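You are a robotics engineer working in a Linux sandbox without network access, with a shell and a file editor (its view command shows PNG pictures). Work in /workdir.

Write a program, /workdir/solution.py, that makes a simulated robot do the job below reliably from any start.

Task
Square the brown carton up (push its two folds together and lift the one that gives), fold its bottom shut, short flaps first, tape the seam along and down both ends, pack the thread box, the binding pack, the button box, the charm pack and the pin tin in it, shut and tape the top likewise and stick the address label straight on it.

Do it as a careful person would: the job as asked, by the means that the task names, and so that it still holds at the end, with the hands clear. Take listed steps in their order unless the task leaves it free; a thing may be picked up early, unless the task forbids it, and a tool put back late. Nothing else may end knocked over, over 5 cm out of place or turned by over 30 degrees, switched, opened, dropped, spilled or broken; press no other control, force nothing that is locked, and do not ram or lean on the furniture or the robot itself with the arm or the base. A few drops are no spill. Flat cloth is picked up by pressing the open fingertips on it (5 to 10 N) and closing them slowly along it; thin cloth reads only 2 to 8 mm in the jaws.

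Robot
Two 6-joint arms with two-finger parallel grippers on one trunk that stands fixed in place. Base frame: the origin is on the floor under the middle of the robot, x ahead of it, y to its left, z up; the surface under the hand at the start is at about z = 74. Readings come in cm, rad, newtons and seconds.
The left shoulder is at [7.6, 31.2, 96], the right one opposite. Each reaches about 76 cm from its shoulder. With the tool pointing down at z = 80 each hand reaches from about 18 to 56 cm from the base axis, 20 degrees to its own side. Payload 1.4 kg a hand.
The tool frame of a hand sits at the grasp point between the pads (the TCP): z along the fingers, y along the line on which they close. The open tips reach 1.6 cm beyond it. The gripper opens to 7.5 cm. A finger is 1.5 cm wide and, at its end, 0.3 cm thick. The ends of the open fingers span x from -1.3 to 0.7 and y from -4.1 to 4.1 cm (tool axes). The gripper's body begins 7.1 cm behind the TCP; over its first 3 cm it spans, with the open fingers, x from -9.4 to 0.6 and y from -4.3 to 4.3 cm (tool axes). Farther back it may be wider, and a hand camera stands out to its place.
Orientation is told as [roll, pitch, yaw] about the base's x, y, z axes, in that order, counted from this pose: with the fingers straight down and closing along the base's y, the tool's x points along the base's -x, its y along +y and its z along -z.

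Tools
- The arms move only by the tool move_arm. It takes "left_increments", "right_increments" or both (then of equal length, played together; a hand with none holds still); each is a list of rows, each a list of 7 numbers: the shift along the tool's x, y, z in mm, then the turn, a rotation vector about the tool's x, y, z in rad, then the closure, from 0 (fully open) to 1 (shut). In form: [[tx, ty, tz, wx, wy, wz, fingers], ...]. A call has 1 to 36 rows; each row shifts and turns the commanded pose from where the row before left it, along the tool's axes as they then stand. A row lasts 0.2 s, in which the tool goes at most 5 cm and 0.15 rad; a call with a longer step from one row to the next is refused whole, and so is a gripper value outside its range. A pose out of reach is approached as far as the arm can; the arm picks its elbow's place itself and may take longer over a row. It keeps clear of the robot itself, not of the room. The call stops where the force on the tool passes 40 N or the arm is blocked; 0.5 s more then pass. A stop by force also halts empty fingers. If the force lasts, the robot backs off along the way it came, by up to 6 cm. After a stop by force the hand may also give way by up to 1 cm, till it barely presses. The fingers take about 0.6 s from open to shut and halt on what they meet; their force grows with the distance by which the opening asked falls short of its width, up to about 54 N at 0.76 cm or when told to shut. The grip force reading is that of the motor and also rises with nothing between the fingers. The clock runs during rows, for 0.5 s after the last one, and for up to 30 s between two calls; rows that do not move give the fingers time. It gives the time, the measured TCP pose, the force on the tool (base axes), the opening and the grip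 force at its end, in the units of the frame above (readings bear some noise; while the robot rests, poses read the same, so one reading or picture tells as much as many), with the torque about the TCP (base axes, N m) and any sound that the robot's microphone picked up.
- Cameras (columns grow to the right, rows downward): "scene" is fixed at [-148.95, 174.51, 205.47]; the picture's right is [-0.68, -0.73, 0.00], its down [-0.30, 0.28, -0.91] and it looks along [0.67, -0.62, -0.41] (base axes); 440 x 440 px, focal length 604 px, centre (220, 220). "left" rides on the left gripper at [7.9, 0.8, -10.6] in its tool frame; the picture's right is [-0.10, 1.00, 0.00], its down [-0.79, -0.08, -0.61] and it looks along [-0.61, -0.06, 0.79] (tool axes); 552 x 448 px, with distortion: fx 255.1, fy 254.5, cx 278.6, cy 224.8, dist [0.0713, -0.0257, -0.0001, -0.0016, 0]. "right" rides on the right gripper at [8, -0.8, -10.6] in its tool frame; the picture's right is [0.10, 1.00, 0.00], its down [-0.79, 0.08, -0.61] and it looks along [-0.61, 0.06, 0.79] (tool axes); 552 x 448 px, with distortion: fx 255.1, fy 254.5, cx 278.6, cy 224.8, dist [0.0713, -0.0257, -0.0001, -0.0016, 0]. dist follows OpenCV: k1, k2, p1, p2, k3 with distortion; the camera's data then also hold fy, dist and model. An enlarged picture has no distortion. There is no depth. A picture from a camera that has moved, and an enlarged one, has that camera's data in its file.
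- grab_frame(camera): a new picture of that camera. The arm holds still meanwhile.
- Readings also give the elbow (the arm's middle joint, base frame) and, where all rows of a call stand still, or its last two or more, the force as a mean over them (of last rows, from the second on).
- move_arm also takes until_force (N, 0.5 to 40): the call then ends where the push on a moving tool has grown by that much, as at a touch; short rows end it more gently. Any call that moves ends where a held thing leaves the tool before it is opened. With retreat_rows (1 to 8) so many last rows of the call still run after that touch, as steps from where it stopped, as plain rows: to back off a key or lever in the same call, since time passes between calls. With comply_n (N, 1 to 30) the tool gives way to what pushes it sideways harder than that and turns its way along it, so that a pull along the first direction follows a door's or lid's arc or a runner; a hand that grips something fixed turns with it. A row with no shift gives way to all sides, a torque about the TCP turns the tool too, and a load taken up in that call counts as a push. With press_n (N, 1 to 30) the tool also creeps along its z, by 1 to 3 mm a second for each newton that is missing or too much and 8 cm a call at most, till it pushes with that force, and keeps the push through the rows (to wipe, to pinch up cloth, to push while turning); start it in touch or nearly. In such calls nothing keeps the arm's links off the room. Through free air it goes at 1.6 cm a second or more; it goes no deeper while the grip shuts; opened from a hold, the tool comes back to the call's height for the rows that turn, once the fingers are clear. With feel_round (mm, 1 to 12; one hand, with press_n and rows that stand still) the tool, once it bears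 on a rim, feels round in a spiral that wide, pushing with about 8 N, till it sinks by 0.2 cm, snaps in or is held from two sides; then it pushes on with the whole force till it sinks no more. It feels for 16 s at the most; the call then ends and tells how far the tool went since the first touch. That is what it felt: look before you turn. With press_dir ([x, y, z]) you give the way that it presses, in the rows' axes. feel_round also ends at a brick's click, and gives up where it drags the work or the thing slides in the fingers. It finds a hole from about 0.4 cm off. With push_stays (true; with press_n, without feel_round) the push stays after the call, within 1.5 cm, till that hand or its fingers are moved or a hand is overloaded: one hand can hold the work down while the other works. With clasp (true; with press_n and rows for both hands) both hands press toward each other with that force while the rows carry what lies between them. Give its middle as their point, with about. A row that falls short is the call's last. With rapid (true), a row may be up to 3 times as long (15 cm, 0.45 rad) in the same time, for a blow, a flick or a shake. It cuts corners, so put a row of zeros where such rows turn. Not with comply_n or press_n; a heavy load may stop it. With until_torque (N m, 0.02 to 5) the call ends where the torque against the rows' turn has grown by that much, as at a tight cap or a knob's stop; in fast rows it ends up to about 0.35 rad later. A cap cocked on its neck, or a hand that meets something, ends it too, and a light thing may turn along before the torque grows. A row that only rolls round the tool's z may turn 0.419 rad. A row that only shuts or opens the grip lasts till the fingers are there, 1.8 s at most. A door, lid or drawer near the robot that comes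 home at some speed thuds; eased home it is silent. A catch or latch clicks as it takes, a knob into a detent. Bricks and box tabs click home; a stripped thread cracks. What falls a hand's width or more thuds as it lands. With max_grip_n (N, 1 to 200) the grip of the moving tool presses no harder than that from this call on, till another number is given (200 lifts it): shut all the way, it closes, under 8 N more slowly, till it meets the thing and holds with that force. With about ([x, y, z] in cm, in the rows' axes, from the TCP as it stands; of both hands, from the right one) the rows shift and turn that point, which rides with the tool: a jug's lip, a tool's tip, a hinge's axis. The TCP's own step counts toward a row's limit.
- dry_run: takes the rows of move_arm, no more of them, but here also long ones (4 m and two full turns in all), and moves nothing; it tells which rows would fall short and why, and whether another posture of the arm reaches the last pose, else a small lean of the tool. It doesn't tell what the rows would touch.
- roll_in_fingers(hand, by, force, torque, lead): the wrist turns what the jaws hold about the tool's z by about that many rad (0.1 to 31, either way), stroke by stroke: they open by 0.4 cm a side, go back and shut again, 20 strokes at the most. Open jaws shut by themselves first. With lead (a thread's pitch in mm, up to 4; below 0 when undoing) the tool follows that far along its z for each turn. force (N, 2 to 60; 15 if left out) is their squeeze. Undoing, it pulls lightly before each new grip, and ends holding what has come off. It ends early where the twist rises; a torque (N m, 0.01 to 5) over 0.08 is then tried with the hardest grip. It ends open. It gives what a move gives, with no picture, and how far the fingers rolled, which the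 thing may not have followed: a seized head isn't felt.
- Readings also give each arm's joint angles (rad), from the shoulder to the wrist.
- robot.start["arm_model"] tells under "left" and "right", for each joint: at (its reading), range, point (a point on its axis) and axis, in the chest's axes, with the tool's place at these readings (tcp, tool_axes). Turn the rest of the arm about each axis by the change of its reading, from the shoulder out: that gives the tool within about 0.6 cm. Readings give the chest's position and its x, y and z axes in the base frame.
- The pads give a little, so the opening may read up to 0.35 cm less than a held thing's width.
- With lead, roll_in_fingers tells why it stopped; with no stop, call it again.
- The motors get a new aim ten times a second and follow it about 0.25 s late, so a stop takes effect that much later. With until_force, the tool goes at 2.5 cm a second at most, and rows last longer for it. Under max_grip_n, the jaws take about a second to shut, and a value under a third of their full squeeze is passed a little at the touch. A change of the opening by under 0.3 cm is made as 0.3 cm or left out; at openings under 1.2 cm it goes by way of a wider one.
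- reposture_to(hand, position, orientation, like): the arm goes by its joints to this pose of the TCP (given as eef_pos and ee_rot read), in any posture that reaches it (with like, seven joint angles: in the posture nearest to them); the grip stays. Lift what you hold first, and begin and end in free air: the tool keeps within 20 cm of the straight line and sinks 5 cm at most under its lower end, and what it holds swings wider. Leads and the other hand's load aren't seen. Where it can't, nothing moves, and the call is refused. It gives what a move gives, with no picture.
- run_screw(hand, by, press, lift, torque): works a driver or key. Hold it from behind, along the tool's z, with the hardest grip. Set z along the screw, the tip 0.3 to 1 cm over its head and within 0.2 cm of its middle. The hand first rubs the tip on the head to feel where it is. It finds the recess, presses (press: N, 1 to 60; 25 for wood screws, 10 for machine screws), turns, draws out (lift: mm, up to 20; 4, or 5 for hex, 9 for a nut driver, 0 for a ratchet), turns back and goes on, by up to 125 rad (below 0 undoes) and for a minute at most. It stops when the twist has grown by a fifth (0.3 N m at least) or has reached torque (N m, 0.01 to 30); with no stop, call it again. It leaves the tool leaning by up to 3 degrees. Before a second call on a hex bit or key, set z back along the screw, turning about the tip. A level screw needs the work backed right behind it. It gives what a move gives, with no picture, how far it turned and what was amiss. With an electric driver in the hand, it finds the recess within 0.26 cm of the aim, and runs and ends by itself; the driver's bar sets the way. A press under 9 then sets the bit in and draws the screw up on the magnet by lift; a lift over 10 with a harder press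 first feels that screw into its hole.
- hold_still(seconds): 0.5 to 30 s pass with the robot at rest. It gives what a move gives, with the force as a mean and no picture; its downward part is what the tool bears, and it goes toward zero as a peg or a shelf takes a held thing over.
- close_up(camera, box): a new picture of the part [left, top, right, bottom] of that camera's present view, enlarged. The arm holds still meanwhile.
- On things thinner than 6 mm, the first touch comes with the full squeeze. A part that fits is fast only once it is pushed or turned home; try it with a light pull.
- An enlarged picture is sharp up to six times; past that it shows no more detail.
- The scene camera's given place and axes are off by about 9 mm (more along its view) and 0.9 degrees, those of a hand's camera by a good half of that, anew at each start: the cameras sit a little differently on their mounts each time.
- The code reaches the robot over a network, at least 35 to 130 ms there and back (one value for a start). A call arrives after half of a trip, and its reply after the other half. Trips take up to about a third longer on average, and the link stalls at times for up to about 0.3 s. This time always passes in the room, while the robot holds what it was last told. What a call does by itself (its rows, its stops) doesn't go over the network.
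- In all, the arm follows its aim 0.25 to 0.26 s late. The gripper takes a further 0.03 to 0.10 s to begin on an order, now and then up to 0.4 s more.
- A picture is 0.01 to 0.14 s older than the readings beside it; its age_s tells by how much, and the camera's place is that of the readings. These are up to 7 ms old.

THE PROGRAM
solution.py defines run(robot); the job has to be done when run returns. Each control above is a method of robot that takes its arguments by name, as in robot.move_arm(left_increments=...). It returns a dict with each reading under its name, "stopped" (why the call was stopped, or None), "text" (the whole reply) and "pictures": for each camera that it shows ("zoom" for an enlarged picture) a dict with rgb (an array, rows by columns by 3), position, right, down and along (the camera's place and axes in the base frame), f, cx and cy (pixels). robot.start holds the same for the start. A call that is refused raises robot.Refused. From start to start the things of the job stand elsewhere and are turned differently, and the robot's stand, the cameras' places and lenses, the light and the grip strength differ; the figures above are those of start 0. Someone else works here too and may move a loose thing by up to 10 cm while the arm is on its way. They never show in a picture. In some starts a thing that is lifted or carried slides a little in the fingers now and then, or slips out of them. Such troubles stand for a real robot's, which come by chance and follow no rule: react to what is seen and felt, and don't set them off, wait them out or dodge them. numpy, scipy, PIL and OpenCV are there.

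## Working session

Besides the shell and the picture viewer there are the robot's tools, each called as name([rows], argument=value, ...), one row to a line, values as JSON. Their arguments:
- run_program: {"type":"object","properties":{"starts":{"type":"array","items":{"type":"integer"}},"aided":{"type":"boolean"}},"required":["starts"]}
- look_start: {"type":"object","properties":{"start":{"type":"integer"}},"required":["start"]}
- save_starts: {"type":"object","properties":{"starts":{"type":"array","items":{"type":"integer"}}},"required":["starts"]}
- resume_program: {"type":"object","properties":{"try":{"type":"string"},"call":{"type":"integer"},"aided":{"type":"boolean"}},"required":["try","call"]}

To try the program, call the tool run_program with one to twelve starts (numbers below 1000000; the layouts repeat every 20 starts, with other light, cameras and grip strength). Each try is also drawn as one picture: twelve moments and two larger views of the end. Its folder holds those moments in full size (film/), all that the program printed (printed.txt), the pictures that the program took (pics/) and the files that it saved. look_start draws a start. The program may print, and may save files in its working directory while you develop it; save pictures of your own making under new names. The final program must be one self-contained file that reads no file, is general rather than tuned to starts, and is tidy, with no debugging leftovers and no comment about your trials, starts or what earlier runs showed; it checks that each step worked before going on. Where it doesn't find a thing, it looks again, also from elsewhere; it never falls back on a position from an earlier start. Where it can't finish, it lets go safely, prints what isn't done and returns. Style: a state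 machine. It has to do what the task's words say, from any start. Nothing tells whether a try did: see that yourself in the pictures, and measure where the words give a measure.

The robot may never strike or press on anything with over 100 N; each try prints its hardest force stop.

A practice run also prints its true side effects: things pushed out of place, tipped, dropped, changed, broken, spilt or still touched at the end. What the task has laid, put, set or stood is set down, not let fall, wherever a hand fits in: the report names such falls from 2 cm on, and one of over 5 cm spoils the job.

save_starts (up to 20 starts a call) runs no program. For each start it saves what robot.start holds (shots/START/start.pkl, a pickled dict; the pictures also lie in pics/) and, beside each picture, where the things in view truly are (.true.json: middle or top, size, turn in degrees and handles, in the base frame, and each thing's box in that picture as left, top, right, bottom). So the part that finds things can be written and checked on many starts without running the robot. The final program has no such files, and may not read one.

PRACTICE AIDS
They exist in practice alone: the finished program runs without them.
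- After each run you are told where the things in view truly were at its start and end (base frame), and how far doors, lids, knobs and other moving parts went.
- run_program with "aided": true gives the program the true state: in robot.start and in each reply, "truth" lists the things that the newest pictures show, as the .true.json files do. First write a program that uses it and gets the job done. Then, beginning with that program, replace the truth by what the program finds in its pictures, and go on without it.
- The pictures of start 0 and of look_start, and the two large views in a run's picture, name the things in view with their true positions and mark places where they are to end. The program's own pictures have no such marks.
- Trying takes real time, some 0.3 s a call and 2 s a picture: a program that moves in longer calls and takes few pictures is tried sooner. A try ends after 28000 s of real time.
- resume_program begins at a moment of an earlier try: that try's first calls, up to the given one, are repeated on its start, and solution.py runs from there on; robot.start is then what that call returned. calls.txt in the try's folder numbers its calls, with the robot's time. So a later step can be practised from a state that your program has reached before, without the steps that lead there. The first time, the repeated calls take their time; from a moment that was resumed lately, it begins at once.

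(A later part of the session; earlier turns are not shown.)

```bash
cd /workdir; cat src/62_gun.py src/40_rig.py
```

```text
# ---------------------------------------------------------------- the tape gun

# Its frame lies in its middle, with x toward the roller and z up while it lies on its side.
ROLLER, ROLLER_RADIUS = np.array([14.15, -5.05, 0.0]), 1.2
BLADE = np.array([13.0, -2.6, 0.0])
GUN_LEVEL = TABLE + 2.9
GUN_WEIGHT, GUN_BALANCE = 4.3, np.array([2.5, 0.5, 0.0])
FOREHAND = pose((-5.6, -1.75, -0.2), hand_axes(0, 25, 0))     # the grip that reaches it where it is kept
BACKHAND = pose((-5.0, -1.75, -0.7), hand_axes(180, -6, 0))   # the grip that can tape
GUN_PARK = flat_pose(38, -55, GUN_LEVEL, 40)                  # where both grips reach it
GUN_SPHERES = np.vstack(
    [beads((-14.3, -1.75, z), (-3, -1.75, z), 1.2, 6) for z in (-0.7, 0.7)]
    + [[(3.6 + 4.4 * np.cos(a), 0.9 + 4.4 * np.sin(a), z, 1.0) for a in np.arange(0, 6.28, 0.63)] for z in (-1.9, 1.9)]
    + [beads((-4, -2.7, -2.6), (11, -4.6, -2.6), 0.3, 6), beads(ROLLER - 1.7 * Z, ROLLER + 1.7 * Z, ROLLER_RADIUS, 3)])
GUN = Thing("tape gun", {"red": 1.0, "tape": 1.0}, level=GUN_LEVEL, turns=1, width=2.2,
            shape=[block(np.eye(4), (12.8, 1.85, 3), (-8.8, -1.75, 0)),
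                   block(np.eye(4), (10.6, 10.6, 4.7), (3.6, 0.95, 0.2), 24)],
            bulk=[block(np.eye(4), (13, 2.2, 3.8), (-8.9, -1.75, 0)), block(np.eye(4), (10.7, 10.7, 5.8), (3.6, 0.9, 0)),
                  block(np.eye(4), (7, 5, 5.8), (12, -3.8, 0))])


def gun_over(carton, along, height, tilt):
    """The gun's pose with its roller in the plane of the seam and its handle raised by tilt degrees."""
    axes = about(Y, -tilt) @ np.array([-X, Z, Y]).T
    return carton @ tool_at((along, 0, height), axes, ROLLER)


def hold_gun(hand, grip):
    hand.hold(GUN, grip, carried(inverse(grip), GUN_SPHERES), (GUN_WEIGHT, apply(inverse(grip), GUN_BALANCE)))


def gun_room(rig, frame, grip):
    """How much room the hand has to take the gun at a place or to lay it there; below 0 it cannot."""
    tools = [frame @ grip @ pose((0, 0, -back)) for back in (0, 6)] + [shifted(frame @ grip, 5 * Z)]
    return min(min(10 * rig.right.solve(tool)[1] - 0.3, rig.clearance(rig.right, tool, 4.5, (GUN.name,), True) + 0.5)
               for tool in tools)


def grip_gun(rig, frame, grip):
    hand, tool = rig.right, frame @ grip
    rig.go({hand: Way(tool @ pose((0, 0, -6)), 4.5)})
    rig.move({hand: tool}, speed=8)
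    rig.seize(hand, GUN, 200)
    hold_gun(hand, grip)


def tape_shows(views, carton):
    """Whether a band that differs from the card beside it runs along the seam and down the near wall."""
    top, across = LONG_HINGE + CARD / 2, np.arange(-5.5, 5.6, 0.25)
    places = [(along, top, Z) for along in np.arange(-10.5, 11, 1.5)] + [(LENGTH / 2, top - down, X) for down in (1, 2.5, 4)]
    points = apply(carton.frame, [[(along, y, height) for y in across] for along, height, _ in places])
    normals = np.array([normal for _, _, normal in places]) @ carton.frame[:3, :3].T
    contrast = np.full(len(places), np.nan)
    for view in views:
        pixels = view.project(points)
        tones = view.sample(view.tones, pixels) * (1, 1, 0.5)
        tones[view.sample(view.clear, pixels) < 0.99] = np.nan
        tones[(unit(view.eye - points[:, 0]) * normals).sum(1) < 0.2] = np.nan
        middle, *sides = (np.median(tones[:, band], axis=1) for band in (abs(across) < 1.6, across < -3.4, across > 3.4))
        contrast = np.fmax(contrast, np.fmin(*np.linalg.norm(middle - sides, axis=2)))
    note("   tape", *np.nan_to_num(100 * contrast, nan=-1).astype(int))
    return np.isnan(contrast).sum() < 6 and np.nanmin(contrast) > 0.035


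class Taping:
    """One strip of tape: up the far wall, along the seam, and down the near wall.

    It begins while the gripped gun still lies on the table.
    """

    END, TOP = LENGTH / 2 + ROLLER_RADIUS, LID + ROLLER_RADIUS   # the roller's middle on a wall and on the flaps
    LEG = 5.5

    def __init__(self, rig, carton):
        self.rig, self.hand, self.frame = rig, rig.right, carton.frame
        self.extra = np.zeros(3)       # push that makes up for the drag, in the carton's axes
        self.rise = 0.0                # by how much the roller lies higher than the arm's readings tell
        self.at = None                 # the roller's last step: along the seam, height and tilt
        self.whole = True              # no break has been heard
        self.gripped = self.seen = self.sight_gun(np.zeros(5))

    @staticmethod
    def slid(values):
        """The gun's change of pose if it shifts and turns between the pads."""
        return tool_at(BACKHAND[:3, 3] + values[:3], about(Y, values[3]) @ about(Z, values[4]), BACKHAND[:3, 3])

    def sight_gun(self, guess):
        view = self.rig.look(self.hand)
        frame = view.hand() @ inverse(BACKHAND)
        return Sight([view], GUN.colours).fit(lambda values: GUN.blocks(frame @ self.slid(values)), guess,
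                                              (0.6, 0.1, 0.25, 8, 1.5), (0.5, 0.35, 0.25, 0.15, 0.1, 0.07, 0.05), True)

    def gun_has_slid(self):
        """Looks how the gun sits in the fingers, and allows for a change from now on."""
        self.seen = self.sight_gun(self.seen)
        grip = inverse(self.slid((self.seen - self.gripped) * (1, 0, 1, 1, 0))) @ BACKHAND
        change = np.linalg.norm(apply(inverse(grip), ROLLER) - apply(inverse(self.hand.grip), ROLLER))
        note("   slid", self.seen - self.gripped, change)
        if change > 0.6:
            hold_gun(self.hand, grip)
        return change > 0.6

    def way(self, along, height, tilt, push=(0, 0, 0)):
        return Way(gun_over(self.frame, along, height - self.rise, tilt) @ self.hand.grip, None,
                   self.frame[:3, :3] @ push, apply(inverse(self.hand.grip), ROLLER))

    def roll(self, steps, normal=(0, 0, 0), force=0.0):
        """Leads the roller through steps while it presses along a normal, and never back; returns the sounds."""
        hand, axes, normal, sounds = self.hand, self.frame[:3, :3], np.asarray(normal, float), set()
        for step in steps:
            ahead = unit((step[0] - self.at[0], 0, step[1] - self.at[1]))
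            if self.gun_has_slid():
                sounds |= heard(self.rig.move({hand: self.way(*step, -normal)}, speed=4, spin=20))
            for _ in range(3):
                sounds |= heard(self.rig.move({hand: self.way(*step, normal * force + self.extra)}, speed=4, spin=20))
                miss = hand.miss() @ axes
                miss -= normal * (normal @ miss)
                behind = miss @ ahead
                self.extra = self.extra + 0.7 * hand.effort(axes @ (miss - 0.5 * ahead * min(behind, 0))) @ axes
                self.extra /= max(1, np.linalg.norm(self.extra) / 6)
                note("roll", step, apply(inverse(self.frame) @ hand.now(), hand.point), self.extra, hand.opening, np.degrees(np.arcsin(-(hand.now() @ inverse(hand.grip))[2, ::2])), *sounds)
                if np.linalg.norm(miss) > 3:
                    raise Trouble("the roller has left its way")
                if behind < 0.5:
                    break
            self.at = step
        return sounds

    def lay(self, steps, normal, force, overlap=None):
        """Rolls where tape has to be heard paying out, and not breaking.

        The step with the given index may run onto the strip of the carton's other end, which clicks as a break does.
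        """
        sounds = [self.roll([step], normal, force) for step in steps]
        self.whole &= any("rip" in heard_there for heard_there in sounds)
        self.whole &= all("snap" not in heard_there or index == overlap for index, heard_there in enumerate(sounds))

    def shut_flaps(self):
        """The left hand's open fingers press both long flaps down."""
        hand, axes = self.rig.left, lean_axes(self.frame, 30, 0, 180)
        self.rig.go({hand: touch(self.frame, (6, 0, LID + 8), axes, opening=JAW)})
        steps = ((4, 0, JAW), (3, 8, 7), (1.5, 14, 6), (0.3, 20, 5))
        self.rig.move({hand: [touch(self.frame, (6, 0, LID + rise), axes, -force * Z, opening)
                              for rise, force, opening in steps]}, speed=4, rest=1)
        note("shut", hand.miss())
        if hand.miss()[2] < -0.8:
            raise Trouble("the long flaps do not go down")

    def steady(self, point, lean):
        """One fingertip holds the carton; more force than this would drive it into the card."""
        hand, axes = self.rig.left, lean_axes(self.frame, *lean)
        lift_off(self.rig, [hand], self.frame[:3, :3] @ (1.5, -2, 3))
        self.rig.go({hand: touch(self.frame, (*point, LID + 3), axes, opening=0)})
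        self.rig.move({hand: [touch(self.frame, (*point, LID + 0.4), axes, -force * Z) for force in (0, 13)]}, speed=4)

    def far_half(self):
        hand, end, top = self.hand, self.END, self.TOP
        start = (-end, LID - self.LEG, 96)
        self.rig.go({hand: self.way(-end - 2.5, *start[1:])}, speed=15)
        if self.gun_has_slid():
            self.rig.move({hand: self.way(-end - 2.5, *start[1:])}, speed=4)
        self.rig.move({hand: [self.way(*start), self.way(*start, 7 * X + 0.7 * Z)]}, speed=3, rest=3)
        self.at, self.extra = start, 1.5 * Z
        self.lay([(-end, LID - depth, 96) for depth in (4, 2.5, 1.2)], X, 7, overlap=0)
        self.roll([(-end, LID - 0.9, 96)], X, 1)
        self.extra /= 2
        self.roll([(-end, top, 95), (-9.8, top, 92)])
        self.extra[2] = 0
        self.lay([(-9, top, 90), (-7, top, 88), (-4.5, top, 84)], -Z, 11)

    def near_half(self):
        end, top = self.END, self.TOP
        self.steady((1.8, -6.3), (16, -47, 173))
        self.extra = 1.3 * X
        self.lay([(-1.5, top, 76), (1.5, top, 68), (4.5, top, 59), (7.5, top, 51), (10.3, top, 45)], -Z, 9)
        self.steady((-2.5, -2.2), (22, -46, 179))
        self.extra /= 2
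        self.roll([(11, top, 45)], -Z, 1)
        self.rise = np.clip(self.hand.miss()[2] - CARD / 2, 0, 0.8)
        self.roll([(end + 0.6, top - 0.2, 43), (end + 0.7, LID - 0.6, 41), (end + 0.4, LID - 1.8, 40)])
        self.extra = -0.5 * Z
        self.roll([(end - 0.2, LID - 2.0, 40)], -X, 3)
        self.extra[2] -= 1
        self.lay([(end, LID - depth, 40) for depth in (3.6, self.LEG)], -X, 6, overlap=1)

    def cut(self):
        """Tips the gun till its blade bites, and backs off."""
        hand = self.hand
        for tilt in range(47, 73, 5):
            reach = max(ROLLER_RADIUS, -apply(gun_over(np.eye(4), 0, 0, tilt), BLADE)[0])
            way = self.way(LENGTH / 2 + reach, LID - self.LEG, tilt, self.extra - 6 * X)
            if "snap" in heard(self.rig.move({hand: way}, speed=3, spin=15)):
                break
        note("cut", tilt)
        self.rig.move({hand: self.way(self.END + 4, LID - 5, 58)}, speed=3)
        lift_off(self.rig, [self.rig.left], (0, 2, 3))

# ---------------------------------------------------------------- moving

class Way:
    """A waypoint: tool pose, opening of the jaws (None: as it is), and the push of the tool's working point."""

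    def __init__(self, tool, opening=None, push=(0, 0, 0), point=FINGERTIP):
        self.tool, self.opening, self.push, self.point = tool, opening, np.asarray(push, float), point


def heard(reply):
    """The sounds that the microphone picked up during a call."""
    return set(re.findall(r"\w+", " ".join(re.findall(r"heard:(.*)", reply["text"]))))


def rest_pose(arm):
    return pose((30, 48 * arm.side, 98), hand_axes(0, 10, 0))


class Rig:
    """Both arms and the cameras, in true coordinates."""

    def __init__(self, robot):
        self.robot = robot
        self.left, self.right = self.arms = Arm("left", robot.start), Arm("right", robot.start)
        self.calibration = Calibration(self.arms)
        self.things = {}               # the blocks that cover each thing on the table
        self.random = np.random.default_rng(0)

    def call(self, control, **arguments):
        try:
            reply = getattr(self.robot, control)(**arguments)
        except self.robot.Refused as refusal:
            raise Trouble("the robot refused: %s" % refusal) from None
        for arm in self.arms:
            arm.take(reply)
        return reply

    def rows(self, arm, ways, counts):
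        """The rows that lead an arm through its waypoints, and the state after each."""
        rows, states = [], []
        command, goal, push, closure = arm.command, arm.goal, arm.push, arm.closure
        for way, count in zip(ways, counts):
            target = closure if way.opening is None else float(np.clip(1 - way.opening / JAW, 0, 1))
            for share in np.arange(1, count + 1) / count:
                tool, pushing = between(goal, way.tool, share, way.point), mix(push, way.push, share)
                aimed = arm.aim(tool, pushing, way.point)
                distance, angle = gap(command, aimed)
                if distance > 4.9 or angle > 0.148:
                    aimed = between(command, aimed, min(4.9 / (distance + 1e-9), 0.148 / (angle + 1e-9)))
                step = inverse(command) @ aimed
                fingers = closure + share * (target - closure)
                rows.append([float(v) for v in (*step[:3, 3] * 10, *turn_vector(step[:3, :3]), fingers)])
                command = aimed
                states.append((command, tool, pushing, fingers))
            goal, push, closure = way.tool, way.push, target
        return rows, states

    def move(self, paths, speed=15.0, spin=35.0, rest=0, **options):
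        """Leads the arms through their waypoints together, at so many cm and degrees a second."""
        paths = {arm: [w if isinstance(w, Way) else Way(w) for w in (p if isinstance(p, list) else [p])]
                 for arm, p in paths.items()}
        length = max(len(ways) for ways in paths.values())
        counts = np.ones(length, int)
        for arm, ways in paths.items():
            ways += [ways[-1]] * (length - len(ways) + rest)
            goal, aimed = arm.goal, arm.command
            for index, way in enumerate(ways[:length]):
                following = arm.aim(way.tool, way.push, way.point)
                distance, angle = np.maximum(gap(goal, way.tool), gap(aimed, following))
                needed = max(distance / speed, np.degrees(angle) / spin) / 0.2
                counts[index] = max(counts[index], int(np.ceil(needed - 0.05)))
                goal, aimed = way.tool, following
        counts = [*counts, *[1] * rest]
        plans = {arm: self.rows(arm, ways, counts) for arm, ways in paths.items()}
        total = sum(counts)
        for first in range(0, total, 36):
            last = min(first + 36, total)
            rows = {arm.name + "_increments": plan[0][first:last] for arm, plan in plans.items()}
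            reply = self.call("move_arm", **rows, **options)
            for arm, plan in plans.items():
                arm.command, arm.goal, arm.push, arm.closure = plan[1][last - 1]
                arm.point = paths[arm][-1].point
            short = max(map(float, re.findall(r"short by ([\d.]+) cm", reply["text"])), default=None)
            for arm in plans if reply["stopped"] or short is not None else []:
                arm.sure = False
            if reply["stopped"] or (short or 0) > 1:
                for arm in plans:
                    arm.command, arm.goal, arm.push = arm.read, arm.now(), np.zeros(3)
                raise Trouble("an arm was stopped: " + (reply["stopped"] or "out of reach"))
        return reply

    def insist(self, steps, most=6.0, within=0.4, tries=2, level=False, **options):
        """Leads the arms through steps and pushes harder, by so many newtons at most, where they fall behind."""
        extra = {arm: np.zeros(3) for arm in self.arms}
        counted = np.array([1, 1, 0 if level else 1])
        for step in steps:
            for _ in range(tries):
                self.move({arm: Way(way.tool, way.opening, way.push + extra[arm], way.point)
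                           for arm, way in step.items()}, **options)
                for arm in step:
                    more = extra[arm] + 0.8 * arm.effort(arm.miss() * counted) * counted
                    extra[arm] = more / max(1, np.linalg.norm(more) / most)
                if max(np.linalg.norm(arm.miss() * counted) for arm in step) < within:
                    break

    def other(self, arm):
        return self.right if arm is self.left else self.left

    def clearance(self, arm, tool, opening, skip=(), alone=False):
        """How far an arm at a pose stays from the room and, unless it is taken to be alone, from the other arm."""
        spheres = body(arm, tool, opening)
        if spheres is None:
            return -10.0
        blocks = FURNITURE + [b for name, blocks in self.things.items() if name not in skip for b in blocks]
        least = distance_to_blocks(spheres, blocks)
        other = self.other(arm)
        others = None if alone else body(other, other.eased(other.goal, other.point), JAW * (1 - other.closure))
        return least if others is None else min(least, distance_between(spheres, others) - 1.0)

    def route(self, arm, goal, opening, margin=2.0):
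        """Tool poses that lead an arm round everything to a goal, or None."""
        if self.clearance(arm, goal, opening) < -1.0:
            return None
        ends = [arm.goal, goal]
        start, end = (arm.within(arm.solve(tool)[0], 0.03) for tool in ends)
        rooms = [self.clearance(arm, tool, opening) for tool in ends]

        def leg(a, b):
            count = 1 + int(max(np.abs(b - a) * (20, 20, 18, 11, 9, 7)))
            tools = [arm.chain(a + (b - a) * share)[0] for share in np.arange(1, count + 1) / count]
            for index in self.random.permutation(count):
                tool = tools[index]
                near = [max(room, -1.0) - 0.4 + 0.15 * gap(tool, at)[0] for room, at in zip(rooms, ends)]
                if self.clearance(arm, tool, opening) < min(margin, *near):
                    return None
            return tools

        def lifted(tool, spread):
            offset = self.random.normal(size=3) * spread + Z * self.random.uniform(0, 3 * spread)
            angles, room = arm.solve(shifted(tool, offset - tool[:3, 2] * self.random.uniform(0, 2 * spread)))
            return arm.within(angles, 0.1)

        direct = leg(start, end)
        if direct is not None:
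            return direct[:-1] + [goal]
        trees = [[(start, [])], [(end, [])]]
        for attempt in range(240):
            tree, facing = trees[attempt % 2], trees[1 - attempt % 2]
            origin, way = tree[self.random.integers(len(tree)) if attempt % 4 > 1 else 0]
            via = lifted(arm.chain(origin)[0], 2.0 + attempt / 40)
            if attempt > 20 and attempt % 3 == 0:
                via = via + self.random.uniform(0, 0.6) * (arm.home_angles * (0, 1, 1, 1, 1, 0) - via)
            out = leg(origin, via)
            if out is None:
                continue
            tree.append((via, way + out))
            for meeting, rest in sorted(facing, key=lambda node: np.abs(node[0] - via).max())[:3]:
                across = leg(via, meeting)
                if across is not None:
                    tools = way + out + across[:-1] + rest[::-1]
                    return (tools if attempt % 2 == 0 else tools[::-1]) + [goal]
        return None

    def travel(self, arm, way, speed):
        """Takes one arm through free air to a waypoint, if there is a way."""
        opening = JAW * (1 - arm.closure)
        arm.goal = arm.eased(arm.goal, arm.point)
        if way.opening is not None and way.opening < opening - 0.3:
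            self.move({arm: Way(arm.goal, way.opening)}, rest=1)
            opening = way.opening
        tools = self.route(arm, arm.eased(way.tool, way.point), arm.opening if len(arm.cargo) else opening)
        if tools is not None:
            self.move({arm: [Way(tool) for tool in tools[:-1]] + [Way(way.tool, None, way.push, way.point)]},
                      speed=speed, spin=42)
            if way.opening is not None and way.opening > opening + 0.3:
                self.move({arm: way}, rest=1)
            if not arm.sure:
                self.renew_command(arm)
        return tools is not None

    def renew_command(self, arm):
        """After a stop it is not known exactly where an arm is told to be, so it is told anew."""
        orientation = Rotation.from_matrix(arm.command[:3, :3] @ DOWN).as_euler("xyz")
        self.call("reposture_to", hand=arm.name, position=arm.command[:3, 3].tolist(), orientation=orientation.tolist(),
                  like=np.insert(arm.angles, 2, 0).tolist())
        arm.sure = True

    def back_off(self, arm):
        """Ends a hand's push, and its pinch unless it carries a thing, and draws it back and up as far as it can."""
        arm.goal, pinching = arm.now(), arm.holding is None and arm.opening > 0.15
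        self.move({arm: Way(arm.goal, max(arm.opening + 1, 3) if pinching else None)}, rest=2)
        for back, up in ((5, 3), (2, 4), (4, 0), (0, 2)):
            tool = shifted(arm.goal @ pose((0, 0, -back)), up * Z)
            if self.clearance(arm, tool, arm.opening) > min(self.clearance(arm, arm.goal, arm.opening), 1):
                self.move({arm: tool}, speed=6)
                break

    def go(self, goals, speed=25.0):
        """Takes the arms to their waypoints one after the other; one that is in the way steps aside."""
        waiting = {arm: way if isinstance(way, Way) else Way(way) for arm, way in goals.items()}
        aside = list(waiting)[1:]
        while waiting:
            done = next((arm for arm, way in waiting.items() if self.travel(arm, way, speed)), None)
            if done is not None:
                del waiting[done]
            elif not aside or not self.travel(aside[0], Way(rest_pose(aside.pop())), speed):
                raise Trouble("no free way for the %s hand" % next(iter(waiting)).name)

    def grip(self, openings, **options):
        """Sets the jaws and gives them time."""
        ways = {arm: Way(arm.goal, opening, arm.push, arm.point) for arm, opening in openings.items()}
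        return self.move(ways, rest=3, **options)

    def seize(self, arm, thing, force):
        """Shuts the jaws on a thing."""
        self.grip({arm: 0}, max_grip_n=force)
        note(thing.name, arm.opening)
        if abs(arm.opening - thing.width) > 0.5:
            raise Trouble("the hand missed the " + thing.name)
        del self.things[thing.name]

    def lift(self, arm):
        """Lifts what a hand has gripped, and makes sure that it has come along."""
        self.move({arm: shifted(arm.goal, 5.5 * Z)}, speed=7)
        if arm.has_lost():
            raise Trouble("the %s has slipped out" % arm.holding.name)

    def set_down(self, arm, frame):
        """Lays what a hand holds at a place, lets go and draws back."""
        tool = frame @ arm.grip
        above = shifted(tool, 4 * Z), shifted(tool, 9 * Z)
        self.go({arm: max(above, key=lambda at: min(self.clearance(arm, at, arm.opening, alone=True), 0))}, speed=18)
        self.move({arm: shifted(tool, 0.1 * Z)}, speed=4)
        arm.hold(None)
        self.move({arm: tool})
        self.grip({arm: min(arm.opening + 2.3, JAW)})
        self.move({arm: tool @ pose((0, 0, -6))})

    def wait(self, seconds):
        self.call("hold_still", seconds=seconds)

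    def look(self, arm):
        view = View(self.robot.grab_frame(camera=arm.name)["pictures"][arm.name])
        self.calibration.place(arm, view)
        return view
```

```bash
cd /workdir; ls runs/073_start37; grep -n "STATE\|Trouble" runs/073_start37/log.txt | head -60; cat exp/dev.py exp/truth.py
```

```text
calls.txt
cp
film
film.png
k
log.txt
pics
printed.txt
solution.py
1:0 STATE 0 5 survey 1
7:27 STATE 0 5 park_gun 1
10:39 STATE 0 5 inspect 1
12:44 STATE 0 5 square 1
13:56 STATE 0 5 inspect 2
15:62 STATE 1 5 stand 1
17:72 STATE 1 5 inspect 1
19:77 STATE 1 5 fold_short 1
20:93 STATE 1 5 inspect 2
22:99 STATE 1 5 move_carton 1
25:108 STATE 1 5 inspect 3
27:113 STATE 1 5 fold_long 1
28:146 STATE 1 5 inspect 4
30:152 STATE 1 5 tape 1
86:225 PRINT Trouble in tape: an arm was stopped: stopped in row 11 (right hand): the held thing left the tool; the commanded pose is now the measured one.
87:225 STATE 1 5 recover 1
89:236 STATE 1 5 inspect 5
91:240 STATE 1 5 tape 2
100:250 PRINT Trouble in tape: the tape gun is nowhere to be seen.
101:250 STATE 1 5 recover 2
103:258 STATE 1 5 inspect 6
105:262 STATE 1 5 tape 3
114:272 PRINT Trouble in tape: the tape gun is nowhere to be seen.
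115:272 STATE 1 5 recover 3
117:280 STATE 1 5 inspect 7
119:284 STATE 1 5 tape 4
128:294 PRINT Trouble in tape: the tape gun is nowhere to be seen.
129:294 STATE 1 5 recover 4
131:302 STATE 1 5 inspect 8
133:306 STATE 1 5 tape 5
142:316 PRINT Trouble in tape: the tape gun is nowhere to be seen.
143:316 STATE 1 5 recover 5
145:324 STATE 1 5 inspect 9
147:328 STATE 1 5 tape 6
156:338 PRINT Trouble in tape: the tape gun is nowhere to be seen.
157:338 STATE 1 5 recover 6
159:346 STATE 1 5 inspect 10
161:350 STATE 1 5 tape 7
170:364 PRINT Trouble in return_gun: the tape gun is nowhere to be seen.


# ======== dev helpers
import builtins, pickle, os, time
np.set_printoptions(precision=2, suppress=True, linewidth=220)
STATES = "recover park_gun inspect align square stand move_carton fold_short fold_long tape turn_over pack stick_label return_gun check_tape shove slide look_in check_label".split()
DRY = globals().get('DRY', False); DEV = {'shot': 0, 'truth': {}, 'rig': None}
def fmt(a):
    if isinstance(a, (float, np.floating)): return '%.2f' % a
    if isinstance(a, (tuple, list, np.ndarray)) and len(a) and all(isinstance(x, (int, float, np.number)) for x in a): return '(' + ' '.join('%.4g' % round(float(x), 2) for x in a) + ')'
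    return str(a)
def note(*a):
    r = DEV['rig'] and DEV['rig'].robot
    with open('log.txt', 'a') as f: builtins.print(*(['%d' % r.n] if r else []), *map(fmt, a), file=f)
def print(*a): note('PRINT', *a); builtins.print(*a)
class Spy:
    def __init__(s, robot): s._r = robot; s.start = robot.start; s.Refused = robot.Refused; s.n = 0; s.last = robot.start
    def __getattr__(s, name):
        f = getattr(s._r, name)
        def call(**k):
            s.n += 1; r = f(**k)
            if r.get('stopped'): note('   STOPPED', r['stopped'], '|', ' / '.join(l for l in r['text'].split('\n') if not l.startswith(('left_', 'right_', 'chest', 'time')))[:600])
            if r.get('truth') and r.get('pictures'): s.truth = {t['name']: t for t in r['truth']}; DEV['truth'].update(s.truth)
            if 'time_s' in r: s.last = r
            for line in r['text'].split('\n'):
                if line != 'heard: rip' and any(w in line for w in ('sound', 'heard', 'short', 'stopped', 'left the', 'slid', 'reach')): note('   !', line[:250])
            return r
        return call
_rig_init = Rig.__init__
def rig_init(self, robot):
    _rig_init(self, Spy(robot)); DEV['rig'] = self; DEV['scene'] = robot.start['pictures']['scene']
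    DEV['truth'].update({t['name']: t for t in robot.start.get('truth') or []})
Rig.__init__ = rig_init
_look = Rig.look
def look(self, arm):
    if DRY: return None
    self.robot.truth = {}; v = _look(self, arm); v.truth = self.robot.truth; v.call = self.robot.n; v.tool = arm.now(); return v
Rig.look = look
def keep(kind, views, **more):
    if DRY: return
    os.makedirs('k', exist_ok=True); out = []
    for v in views:
        d = {k: x for k, x in v.__dict__.items() if k not in ('arm', 'rgb') and not k.startswith('_') and k not in ('tones', 'clear')}; d['side'] = v.arm.side; d['png'] = cv2.imencode('.png', v.rgb)[1]; out.append(d)
    pickle.dump(dict(views=out, **more), open('k/%03d_%s.pkl' % (DEV['rig'].robot.n, kind), 'wb'))
def shot(tag, centre=(42, -9, 84), size=24):
    if DRY: return
    v = View(DEV['scene']); c = np.array(centre, float); uv = v.project(c); h = min(220, max(37, v.focal[0] * size / np.linalg.norm(c - v.eye))); uv = np.clip(uv, h, 440 - h)
    r = DEV['rig'].robot.close_up(camera='scene', box=[int(uv[0] - h), int(uv[1] - h), int(uv[0] + h), int(uv[1] + h)])
    os.makedirs('s', exist_ok=True); cv2.imwrite('s/%03d_%s.png' % (DEV['rig'].robot.n, tag), r['pictures']['zoom']['rgb'][..., ::-1])
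def seen(views):
    T = {}
    for v in views: T.update(getattr(v, 'truth', None) or {})
    return T
def true_carton(T, guess):
    """(Carton, residual) that fits the truth's plates, in the symmetry nearest to the guess"""
    P = {n[13:] or 'front wall': t for n, t in T.items() if n.startswith('brown carton') and 'inside' not in n}
    if len(P) < 3: return None, 99
    best = None; wall = next((t['now'] if 'back' not in n else 180 - t['now'] for n, t in P.items() if n.endswith('wall') and 'now' in t), 90 - abs(guess.shear))
    for names, sign in ((('left', 'right', 'front', 'back'), 1), (('right', 'left', 'back', 'front'), 1), (('right', 'left', 'front', 'back'), -1), (('left', 'right', 'back', 'front'), -1)):
        ends = ('bottom', 'top')[::sign]; fl = [[P.get('%s %s flap' % (n, e), {}).get('now', g) for n, g in zip(names, gs)] for e, gs in zip(ends, (guess.flaps, guess.under))]
        keys = ['%s wall' % n for n in names] + ['%s %s flap' % (n, e) for e in ends for n in names]; idx = [i for i, k in enumerate(keys) if k in P]; C = np.array([P[keys[i]]['centre'] for i in idx])
        for lying in (guess.lying, not guess.lying):
            make = lambda p: Carton(p, lying, sign * (90 - wall), *fl)
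            B = np.array([b[0][:3, 3] for b in make((0, 0, 0)).blocks()])[idx]; b, c = B - B.mean(0), C - C.mean(0)
            a = np.degrees(np.arctan2(np.sum(b[:, 0] * c[:, 1] - b[:, 1] * c[:, 0]), np.sum(b[:, :2] * c[:, :2]))); t = C.mean(0) - about(Z, a) @ B.mean(0)
            res = np.abs(B @ about(Z, a).T + (t[0], t[1], 0) - C).max(); a = guess.place[2] + wrap(a - guess.place[2])
            cost = res + abs(a - guess.place[2]) / 100 + np.abs(np.array(fl[1]) - guess.under).max() / 100
            if best is None or cost < best[0]: best = (cost, make((t[0], t[1], a)), res)
    return best[1], best[2]
def tell(c): return '%s %s sh %.0f fl %s un %s' % ('lying' if c.lying else 'stands', fmt(c.place), c.shear, fmt(c.flaps.round()), fmt(c.under.round()))
def true_flat(t, guess, turns=1, offset=0):
    a = t['yaw'] + offset
    if guess is not None: a = heading(guess) + wrap(a - heading(guess), 360 / turns)
    return flat_pose(*t['centre'], a)
_travel = Rig.travel
def travel_dev(self, arm, way, speed):
    t0 = time.process_time(); ok = _travel(self, arm, way, speed); dt = time.process_time() - t0
    if not ok:
        def parts(tool):
            tool = arm.eased(tool, way.point); S = body(arm, tool, arm.opening)
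            if S is None: return 'unreachable'
            o = self.other(arm); B = body(o, o.eased(o.goal, o.point), o.opening)
            D = {k: round(float(distance_to_blocks(S, b)), 1) for k, b in {**self.things, 'room': FURNITURE}.items()}
            return {k: d for k, d in D.items() if d < 3}, B is not None and round(float(distance_between(S, B)), 1)
        note('   no way', arm.name, '%.1fs' % dt, 'from', parts(arm.goal), 'to', parts(way.tool))
    return ok
Rig.travel = travel_dev
def checkpoint(job):
    rig = job.rig; st = dict(arms=[{**a.__dict__, 'holding': a.holding and a.holding.name} for a in rig.arms], things={k: [tuple(b) for b in v] for k, v in rig.things.items()}, mat=rig.calibration.mat, scene=DEV['scene'] | {'rgb': np.zeros((440, 440, 3), np.uint8)}, n=rig.robot.n, truth=DEV['truth'], off=DEV.get('off'),
        job={k: (v.__dict__ if isinstance(v, Carton) else [GOODS.index(g) for g in v] if k == 'goods' else v) for k, v in job.__dict__.items() if k not in ('rig', 'surveyed', 'inspect', 'survey')})
    os.makedirs('cp', exist_ok=True); data = pickle.dumps(st); assert b'__main__' not in data; open('cp/%d.pkl' % rig.robot.n, 'wb').write(data)
def resume(robot):
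    import base64, zlib
    st = pickle.loads(zlib.decompress(base64.b64decode(STATE))); rig = Rig.__new__(Rig); rig.robot = Spy(robot); rig.robot.n = st['n']; DEV.update(truth=st['truth'], off=st['off'], rig=rig, scene=st['scene'])
    rig.left, rig.right = rig.arms = Arm.__new__(Arm), Arm.__new__(Arm)
    for a, d in zip(rig.arms, st['arms']): a.__dict__.update(d); a.holding = {t.name: t for t in (GUN, LABEL, *GOODS)}.get(a.holding)
    rig.calibration = Calibration(rig.arms); rig.calibration.mat = st['mat']; rig.calibration.settled = True; rig.things = {k: [Block(*b) for b in v] for k, v in st['things'].items()}; rig.random = np.random.default_rng(0)
    if DRY: robot.cmd = {a.name: a.command for a in rig.arms}; robot.op = {a.name: a.opening for a in rig.arms}
    job = Job.__new__(Job); job.stowed = False; job.strips = []; job.patch_before = 0; job.__dict__.update(st['job']); job.rig = rig; DEV['job'] = job; job.goods = [GOODS[i] for i in job.goods]
    for k, v in st['job'].items():
        if isinstance(v, dict) and 'lying' in v: c = Carton.__new__(Carton); c.__dict__.update(v); setattr(job, k, c)
    return job
def wrap_state(name):
    f = getattr(Job, name)
    def state(self):
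        if name != 'survey': checkpoint(self)
        return f(self)
    state.__name__ = name; setattr(Job, name, state)
for _n in STATES: wrap_state(_n)
_settle = Calibration.settle
def settle(self, views):
    keep('survey', views, arms=[a.__dict__ for a in self.arms], mat=self.mat); ok = _settle(self, views)
    note('settle', ok, ''.join('-' if v.grid is None else 'x' if np.abs(self.miss(v) / self.NOISE).max() > 4 else 'o' for v in views)); return ok
Calibration.settle = settle
_run = run
def run(robot):
    try: _run(robot)
    except Exception:
        import traceback; note(traceback.format_exc()); builtins.print('Error:', traceback.format_exc()[-300:])
TRUE = {'tape gun': 'red tape gun'}
DEV['off'] = np.zeros(3)
_fit_carton = fit_carton
def fit_carton(sight, guess, reach, turn_by):
    if DRY: return (guess.but(place=DEV.get('place', guess.place)) if len(sight) > 2 else guess), 1.0
    c, q = _fit_carton(sight, guess, reach, turn_by); t, res = true_carton(seen(sight.views), guess)
    keep('carton', sight.views, guess=guess.__dict__, true=t and t.__dict__, res=res, found=c.__dict__)
    if t and len(sight.views) > 6: DEV['off'] = np.r_[(c.place - t.place)[:2], 0]; note('frame off', DEV['off'])
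    note('carton', tell(c), 'q', q, *(('| err', c.place - t.place - DEV['off'], 'sh %.0f' % (c.shear - t.shear), (c.flaps - t.flaps).round(), 'res', res) if t else ()))
    return c, q
if DRY: Sight = lambda views, *a: views
_find = Thing.find
def find(self, views, centre=(0, 0), reach=np.inf, screens=(), ground=0.0):
    name = TRUE.get(self.name, self.name)
    if DRY: return DEV['job'].carton.frame @ LABEL_ON_CARTON if self is LABEL and ground else true_flat(DEV['truth'][name], None, 1, 90 * (self is LABEL)) if len(views) > 2 else DEV['job'].places[self.name]
    global note; keepnote = note; said = []; note = lambda *a: said.extend(a)
    try: f = _find(self, views, centre, reach, screens, ground)
    finally: note = keepnote
    t = seen(views).get(name); e = None if f is None or not t else np.r_[f[:3, 3] - t['centre'] - DEV['off'], wrap(heading(f) - t['yaw'] - 90 * (self is LABEL), 360 / self.turns) * (self.turns < 9)]
    odd = f is None or e is None or np.abs(e / (.35, .35, .2, 2.5)).max() > 1
    if len(views) < 6 and (odd or self in (GUN, LABEL)): keep('find', views, name=self.name, centre=centre, reach=reach, ground=ground)
    if odd or self in (GUN, LABEL): note(*said, 'NONE' if f is None else '', 'err', e, *(('true', t['centre'], t['yaw'], 'tilt', t['tilt']) if odd and t else ()))
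    return f
Thing.find = find
_init = Job.__init__
def init(self, robot): _init(self, robot); DEV['job'] = self
Job.__init__ = init
def spy_on(tag, arm, name, own):
    """look and log where a held thing is in the hand"""
    if DRY: return
    v = DEV['rig'].look(arm); t = v.truth.get(name); keep(tag, [v], name=name, own=own)
    if t: F = arm.now() @ own; note('   held', tag, name, 'off', F[:3, :3].T @ (np.array(t['centre']) + DEV['off'] - F[:3, 3]), 'tilt', t['tilt'], 'yaw', wrap(t['yaw'] - heading(F), 90), arm.opening)
_patch_inside = patch_inside
def patch_inside(v, good, carton):
    job = DEV['job']
    if DRY: return np.zeros((0, 2)) if good is not job.goods[0] or not job.stowed else np.full((100, 2), -2.0 if job.visits[job.key(job.shove)] else -5.0)
    if good is job.goods[0] and not hasattr(v, 'told_of'):
        v.told_of = 1; keep('inside', [v], carton=carton.__dict__, name=good.name); c, res = true_carton(v.truth, carton); K = (c if res < 1 else carton).frame
        note('   inside', *[g.name.split()[0] + fmt(np.r_[apply(inverse(K), t['centre']), wrap(t['yaw'] - heading(K), 180), t['tilt']].round(1)) for g in GOODS for t in [v.truth.get(g.name)] if t and t['centre'][1] < 4], 'moved', K[:3, 3] + DEV['off'] - carton.frame[:3, 3])
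    return _patch_inside(v, good, carton)
_lay_label = lay_label
def lay_label(rig, frame, swing):
    if not DRY: keep('peeled', [rig.look(rig.right)], swing=swing)
    _lay_label(rig, frame, swing)
if DRY: tape_shows = lambda views, carton: True
if DRY: Taping.sight_gun = lambda self, guess: np.array(eval(os.environ.get('SLID', '0,0,0,0,0'))) * hasattr(self, 'seen')
_press_label = press_label
def press_label(rig, frame):
    _press_label(rig, frame)
    if DRY: return
    shot('label', frame[:3, 3], 16); t = DEV['truth']['address label']; note('   label', apply(inverse(frame), t['centre'] + DEV['off']), wrap(t['yaw'] + 90 - heading(frame)), t['foot_top_z'])
```

```bash
cd /workdir; sed -n 28,101p runs/073_start37/log.txt | cut -c1-220; sed -n 215,240p runs/073_start37/calls.txt | cut -c1-200; ls runs/073_start37/k | tr '\n' ' '
```

```text
146 STATE 1 5 inspect 4
152 carton stands (43.81 -9.33 148.5) sh 3 fl (90 90 50 53) un (0 0 0 0) q 0.87 | err (0.09 0.11 -0.2) sh 1 (-1 -1 -1 1) res 0.10
152 STATE 1 5 tape 1
154    find tape gun (38.02 -54.86 40.13) 146 0.85 0.91 -0.18  err (0.27 0.08 0 0.13)
158 tape gun 2.17
162 shut (0.63 -0.67 0.27)
165    slid (-0.07 0.07 -0.06 -0.16 -0.36) 0.07
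167    slid (-0.1 0.16 -0.14 -0.19 -0.18) 0.13
168 roll (-13.05 1.45 96) (-12.46 -0.12 1.59) (-0.04 0.29 1.5) 2.17 (82.68 0.18) rip
169    slid (-0.13 0.19 -0.17 -0.43 -0.22) 0.14
170 roll (-13.05 2.95 96) (-12.51 0.01 3.06) (-0.03 0.21 1.4) 2.17 (82.56 0.01)
171    slid (-0.12 0.2 -0.17 -0.47 -0.37) 0.13
172 roll (-13.05 4.25 96) (-12.48 0.03 4.33) (-0.01 0.08 1.31) 2.17 (82.45 -0.03) rip
173    slid (-0.13 0.2 -0.17 -0.41 -0.41) 0.14
174 roll (-13.05 4.55 96) (-12.4 -0.11 5.12) (-0.02 0.17 0.99) 2.17 (83.01 0.31)
175    slid (-0.07 0.2 -0.16 -0.43 -0.54) 0.08
176 roll (-13.05 6.65 95) (-13.2 -0.12 6.74) (0.02 0.33 0.52) 2.17 (85.18 0.31)
177    slid (-0.14 0.19 -0.13 -0.35 -0.65) 0.14
178 roll (-9.8 6.65 92) (-9.97 -0.1 6.88) (0.07 0.34 0.26) 2.17 (88.03 0.33)
179    slid (-0.11 0.16 -0.12 -0.34 -0.9) 0.11
180 roll (-9 6.65 90) (-9.63 0.23 6.34) (0.37 -0.46 -0.25) 2.17 (89.54 -0.05) rip
181 roll (-9 6.65 90) (-9.57 0.08 6.34) (0.63 -0.83 -0.32) 2.17 (89.56 -0.05) rip
182 roll (-9 6.65 90) (-9.48 0.01 6.35) (0.84 -0.96 -0.31) 2.17 (89.47 0.05) rip
183    slid (-0.08 0.14 -0.07 0.05 -0.73) 0.11
184 roll (-7 6.65 88) (-7.82 -0.11 6.34) (1.17 -0.75 -0.06) 2.17 (86.88 0.1) rip
185 roll (-7 6.65 88) (-7.38 -0.19 6.31) (1.29 -0.23 0.25) 2.17 (87.33 0.03) rip
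186    slid (-0.09 0.12 -0.08 -0.12 -0.63) 0.10
187 roll (-4.5 6.65 84) (-3.93 0.15 6.29) (1.19 -0.68 -0.05) 2.17 (85.26 -0.49) rip
192    slid (-0.03 0.11 -0.07 -0.45 -0.5) 0.09
193 roll (-1.5 6.65 76) (-0.8 0.16 6.25) (1.11 -0.58 -0.48) 2.17 (77.64 -0.5) rip
194    slid (-0 0.1 -0.07 -0.48 -0.34) 0.09
195 roll (1.5 6.65 68) (2.28 -0.02 6.2) (0.85 -0.71 -0.69) 2.17 (69.78 -0.51) rip
196    slid (-0 0.1 -0.06 -0.51 -0.37) 0.11
197 roll (4.5 6.65 59) (5.1 -0.18 6.19) (0.74 -0.43 -0.55) 2.17 (60.27 -0.04) rip
198    slid (-0.04 0.17 -0.1 -0.45 -0.42) 0.07
199 roll (7.5 6.65 51) (7.93 -0.14 6.27) (0.65 -0.31 -0.49) 2.17 (52.13 -0.02) rip
200    slid (-0.04 0.2 -0.15 -0.77 -0.74) 0.12
201 roll (10.3 6.65 45) (10.39 0.03 6.31) (0.44 -0.6 -0.72) 2.17 (46.14 -0.04) rip
205    slid (-0.06 0.19 -0.14 -0.25 -0.51) 0.09
206 roll (11 6.65 45) (11.37 0.1 5.99) (-0.52 -1.31 -1.11) 2.17 (46 -0.68)
207    slid (-0.02 0.15 -0.15 -0.33 -0.4) 0.05
208 roll (13.65 6.45 43) (14.01 -0.4 5.84) (0.5 0.55 0.18) 2.17 (43.78 0.29)
209    slid (-0.02 0.14 -0.18 -0.7 -0.08) 0.06
210 roll (13.75 4.85 41) (13.85 -0.13 4.56) (0.2 0.24 -0.2) 2.17 (41.37 0.51)
211    slid (0.02 0.11 -0.22 -0.71 -0.22) 0.02
212 roll (13.45 3.65 40) (13.74 -0.09 3.16) (-0.36 -0.27 -0.58) 2.17 (40.6 0.15)
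213    slid (0.02 0.11 -0.23 -0.99 0.1) 0.10
214 roll (12.85 3.45 40) (13.37 -0.18 2.96) (0.68 0.99 0.16) 2.17 (40.72 0.37) rip
215    slid (-0.04 0.1 -0.2 -0.79 -0.53) 0.08
216 roll (13.05 1.85 40) (12.8 0.35 1.02) (-0.11 -0.14 -1.45) 2.17 (39.58 -0.64) rip
217    slid (-0.05 0.1 -0.18 -0.79 -0.7) 0.10
218 roll (13.05 -0.05 40) (12.82 0.29 -0.6) (-1.21 -1.62 -2.48) 2.17 (39.52 -0.77) rip
220    ! heard: snap
220 cut 52
222 whole True
225    STOPPED stopped in row 11 (right hand): the held thing left the tool; the commanded pose is now the measured one | right joints allow a turn about the tool's z of: [0.873, -3.316] / heard: thud / stopped in row 11
225    ! heard: thud
225    ! stopped in row 11 (right hand): the held thing left the tool; the commanded pose is now the measured one
225 PRINT Trouble in tape: an arm was stopped: stopped in row 11 (right hand): the held thing left the tool; the commanded pose is now the measured one.
225 STATE 1 5 recover 1
236 carton stands (44.54 -9.59 150.6) sh 3 fl (90 90 90 90) un (0 0 0 0) q 0.86 | err (0.04 0.11 -0.03) sh 1 (-1 -2 -0 -0) res 0.09
236 STATE 1 5 inspect 5
240 carton stands (44.56 -9.59 150.7) sh 3 fl (90 90 90 90) un (0 0 0 0) q 0.86 | err (0.05 0.11 0) sh 0 (-1 -2 -0 -0) res 0.09
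240 STATE 1 5 tape 2
242    find tape gun (30.02 -42.69 173) 45 0.37 0.10 -0.48 NONE err None true (41.3 -49.6 76.7) 141.00 tilt 176
244    find tape gun (50.58 -54.68 334.8) 124 0.30 -0.47 -0.53 NONE err None true (41.3 -49.6 76.7) 141.00 tilt 176
246    find tape gun (39.76 -40.89 125.5) 98 0.37 -0.24 -0.78 NONE err None true (41.3 -49.6 76.7) 141.00 tilt 176
246    find tape gun (48.96 -1.98 48.26) 18 0.03 -0.01 -0.01 NONE err None true (41.3 -49.6 76.7) 141.00 tilt 176
248    find tape gun (27.16 -45.63 185.8) 69 0.54 0.26 -0.73 NONE err None true (41.3 -49.6 76.7) 141.00 tilt 176
248    find tape gun (42.91 -48.93 120.8) 510 0.53 -0.23 -0.69 NONE err None true (41.3 -49.6 76.7) 141.00 tilt 176
250    find tape gun (31.52 -49.55 198.3) 33 0.16 0.22 0.01 NONE err None true (41.3 -49.6 76.7) 141.00 tilt 176
250    find tape gun (42.91 -48.91 120.9) 603 0.52 -0.23 -0.67 NONE err None true (41.3 -49.6 76.7) 141.00 tilt 176
250 PRINT Trouble in tape: the tape gun is nowhere to be seen.
250 STATE 1 5 recover 2
215 397.8 s grab_frame
216 399.6 s move_arm
217 399.7 s grab_frame
218 401.0 s move_arm
219 402.6 s move_arm
220 404.1 s move_arm
221 406.9 s move_arm
222 409.7 s move_arm
223 414.8 s move_arm
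224 423.9 s move_arm
225 427.1 s move_arm
226 428.4 s move_arm
227 429.8 s move_arm
228 431.1 s move_arm
229 432.8 s move_arm
230 438.9 s move_arm
231 440.5 s move_arm
232 448.0 s move_arm
233 449.9 s move_arm
234 450.7 s reposture_to
235 450.8 s grab_frame
236 451.0 s grab_frame
237 452.3 s move_arm
238 453.1 s move_arm
239 453.2 s grab_frame
240 453.4 s grab_frame
027_carton.pkl 027_survey.pkl 029_find.pkl 044_carton.pkl 062_carton.pkl 077_carton.pkl 099_carton.pkl 113_carton.pkl 152_carton.pkl 154_find.pkl 236_carton.pkl 240_carton.pkl 242_find.pkl 244_find.pkl 246_find.pkl 248_find.pkl 250_find.pkl 258_carton.pkl 262_carton.pkl 264_find.pkl 266_find.pkl 268_find.pkl 270_find.pkl 272_find.pkl 280_carton.pkl 284_carton.pkl 286_find.pkl 288_find.pkl 290_find.pkl 292_find.pkl 294_find.pkl 302_carton.pkl 306_carton.pkl 308_find.pkl 310_find.pkl 312_find.pkl 314_find.pkl 316_find.pkl 324_carton.pkl 328_carton.pkl 330_find.pkl 332_find.pkl 334_find.pkl 336_find.pkl 338_find.pkl 346_carton.pkl 350_carton.pkl 356_find.pkl 358_find.pkl 360_find.pkl 362_find.pkl 364_find.pkl 
```

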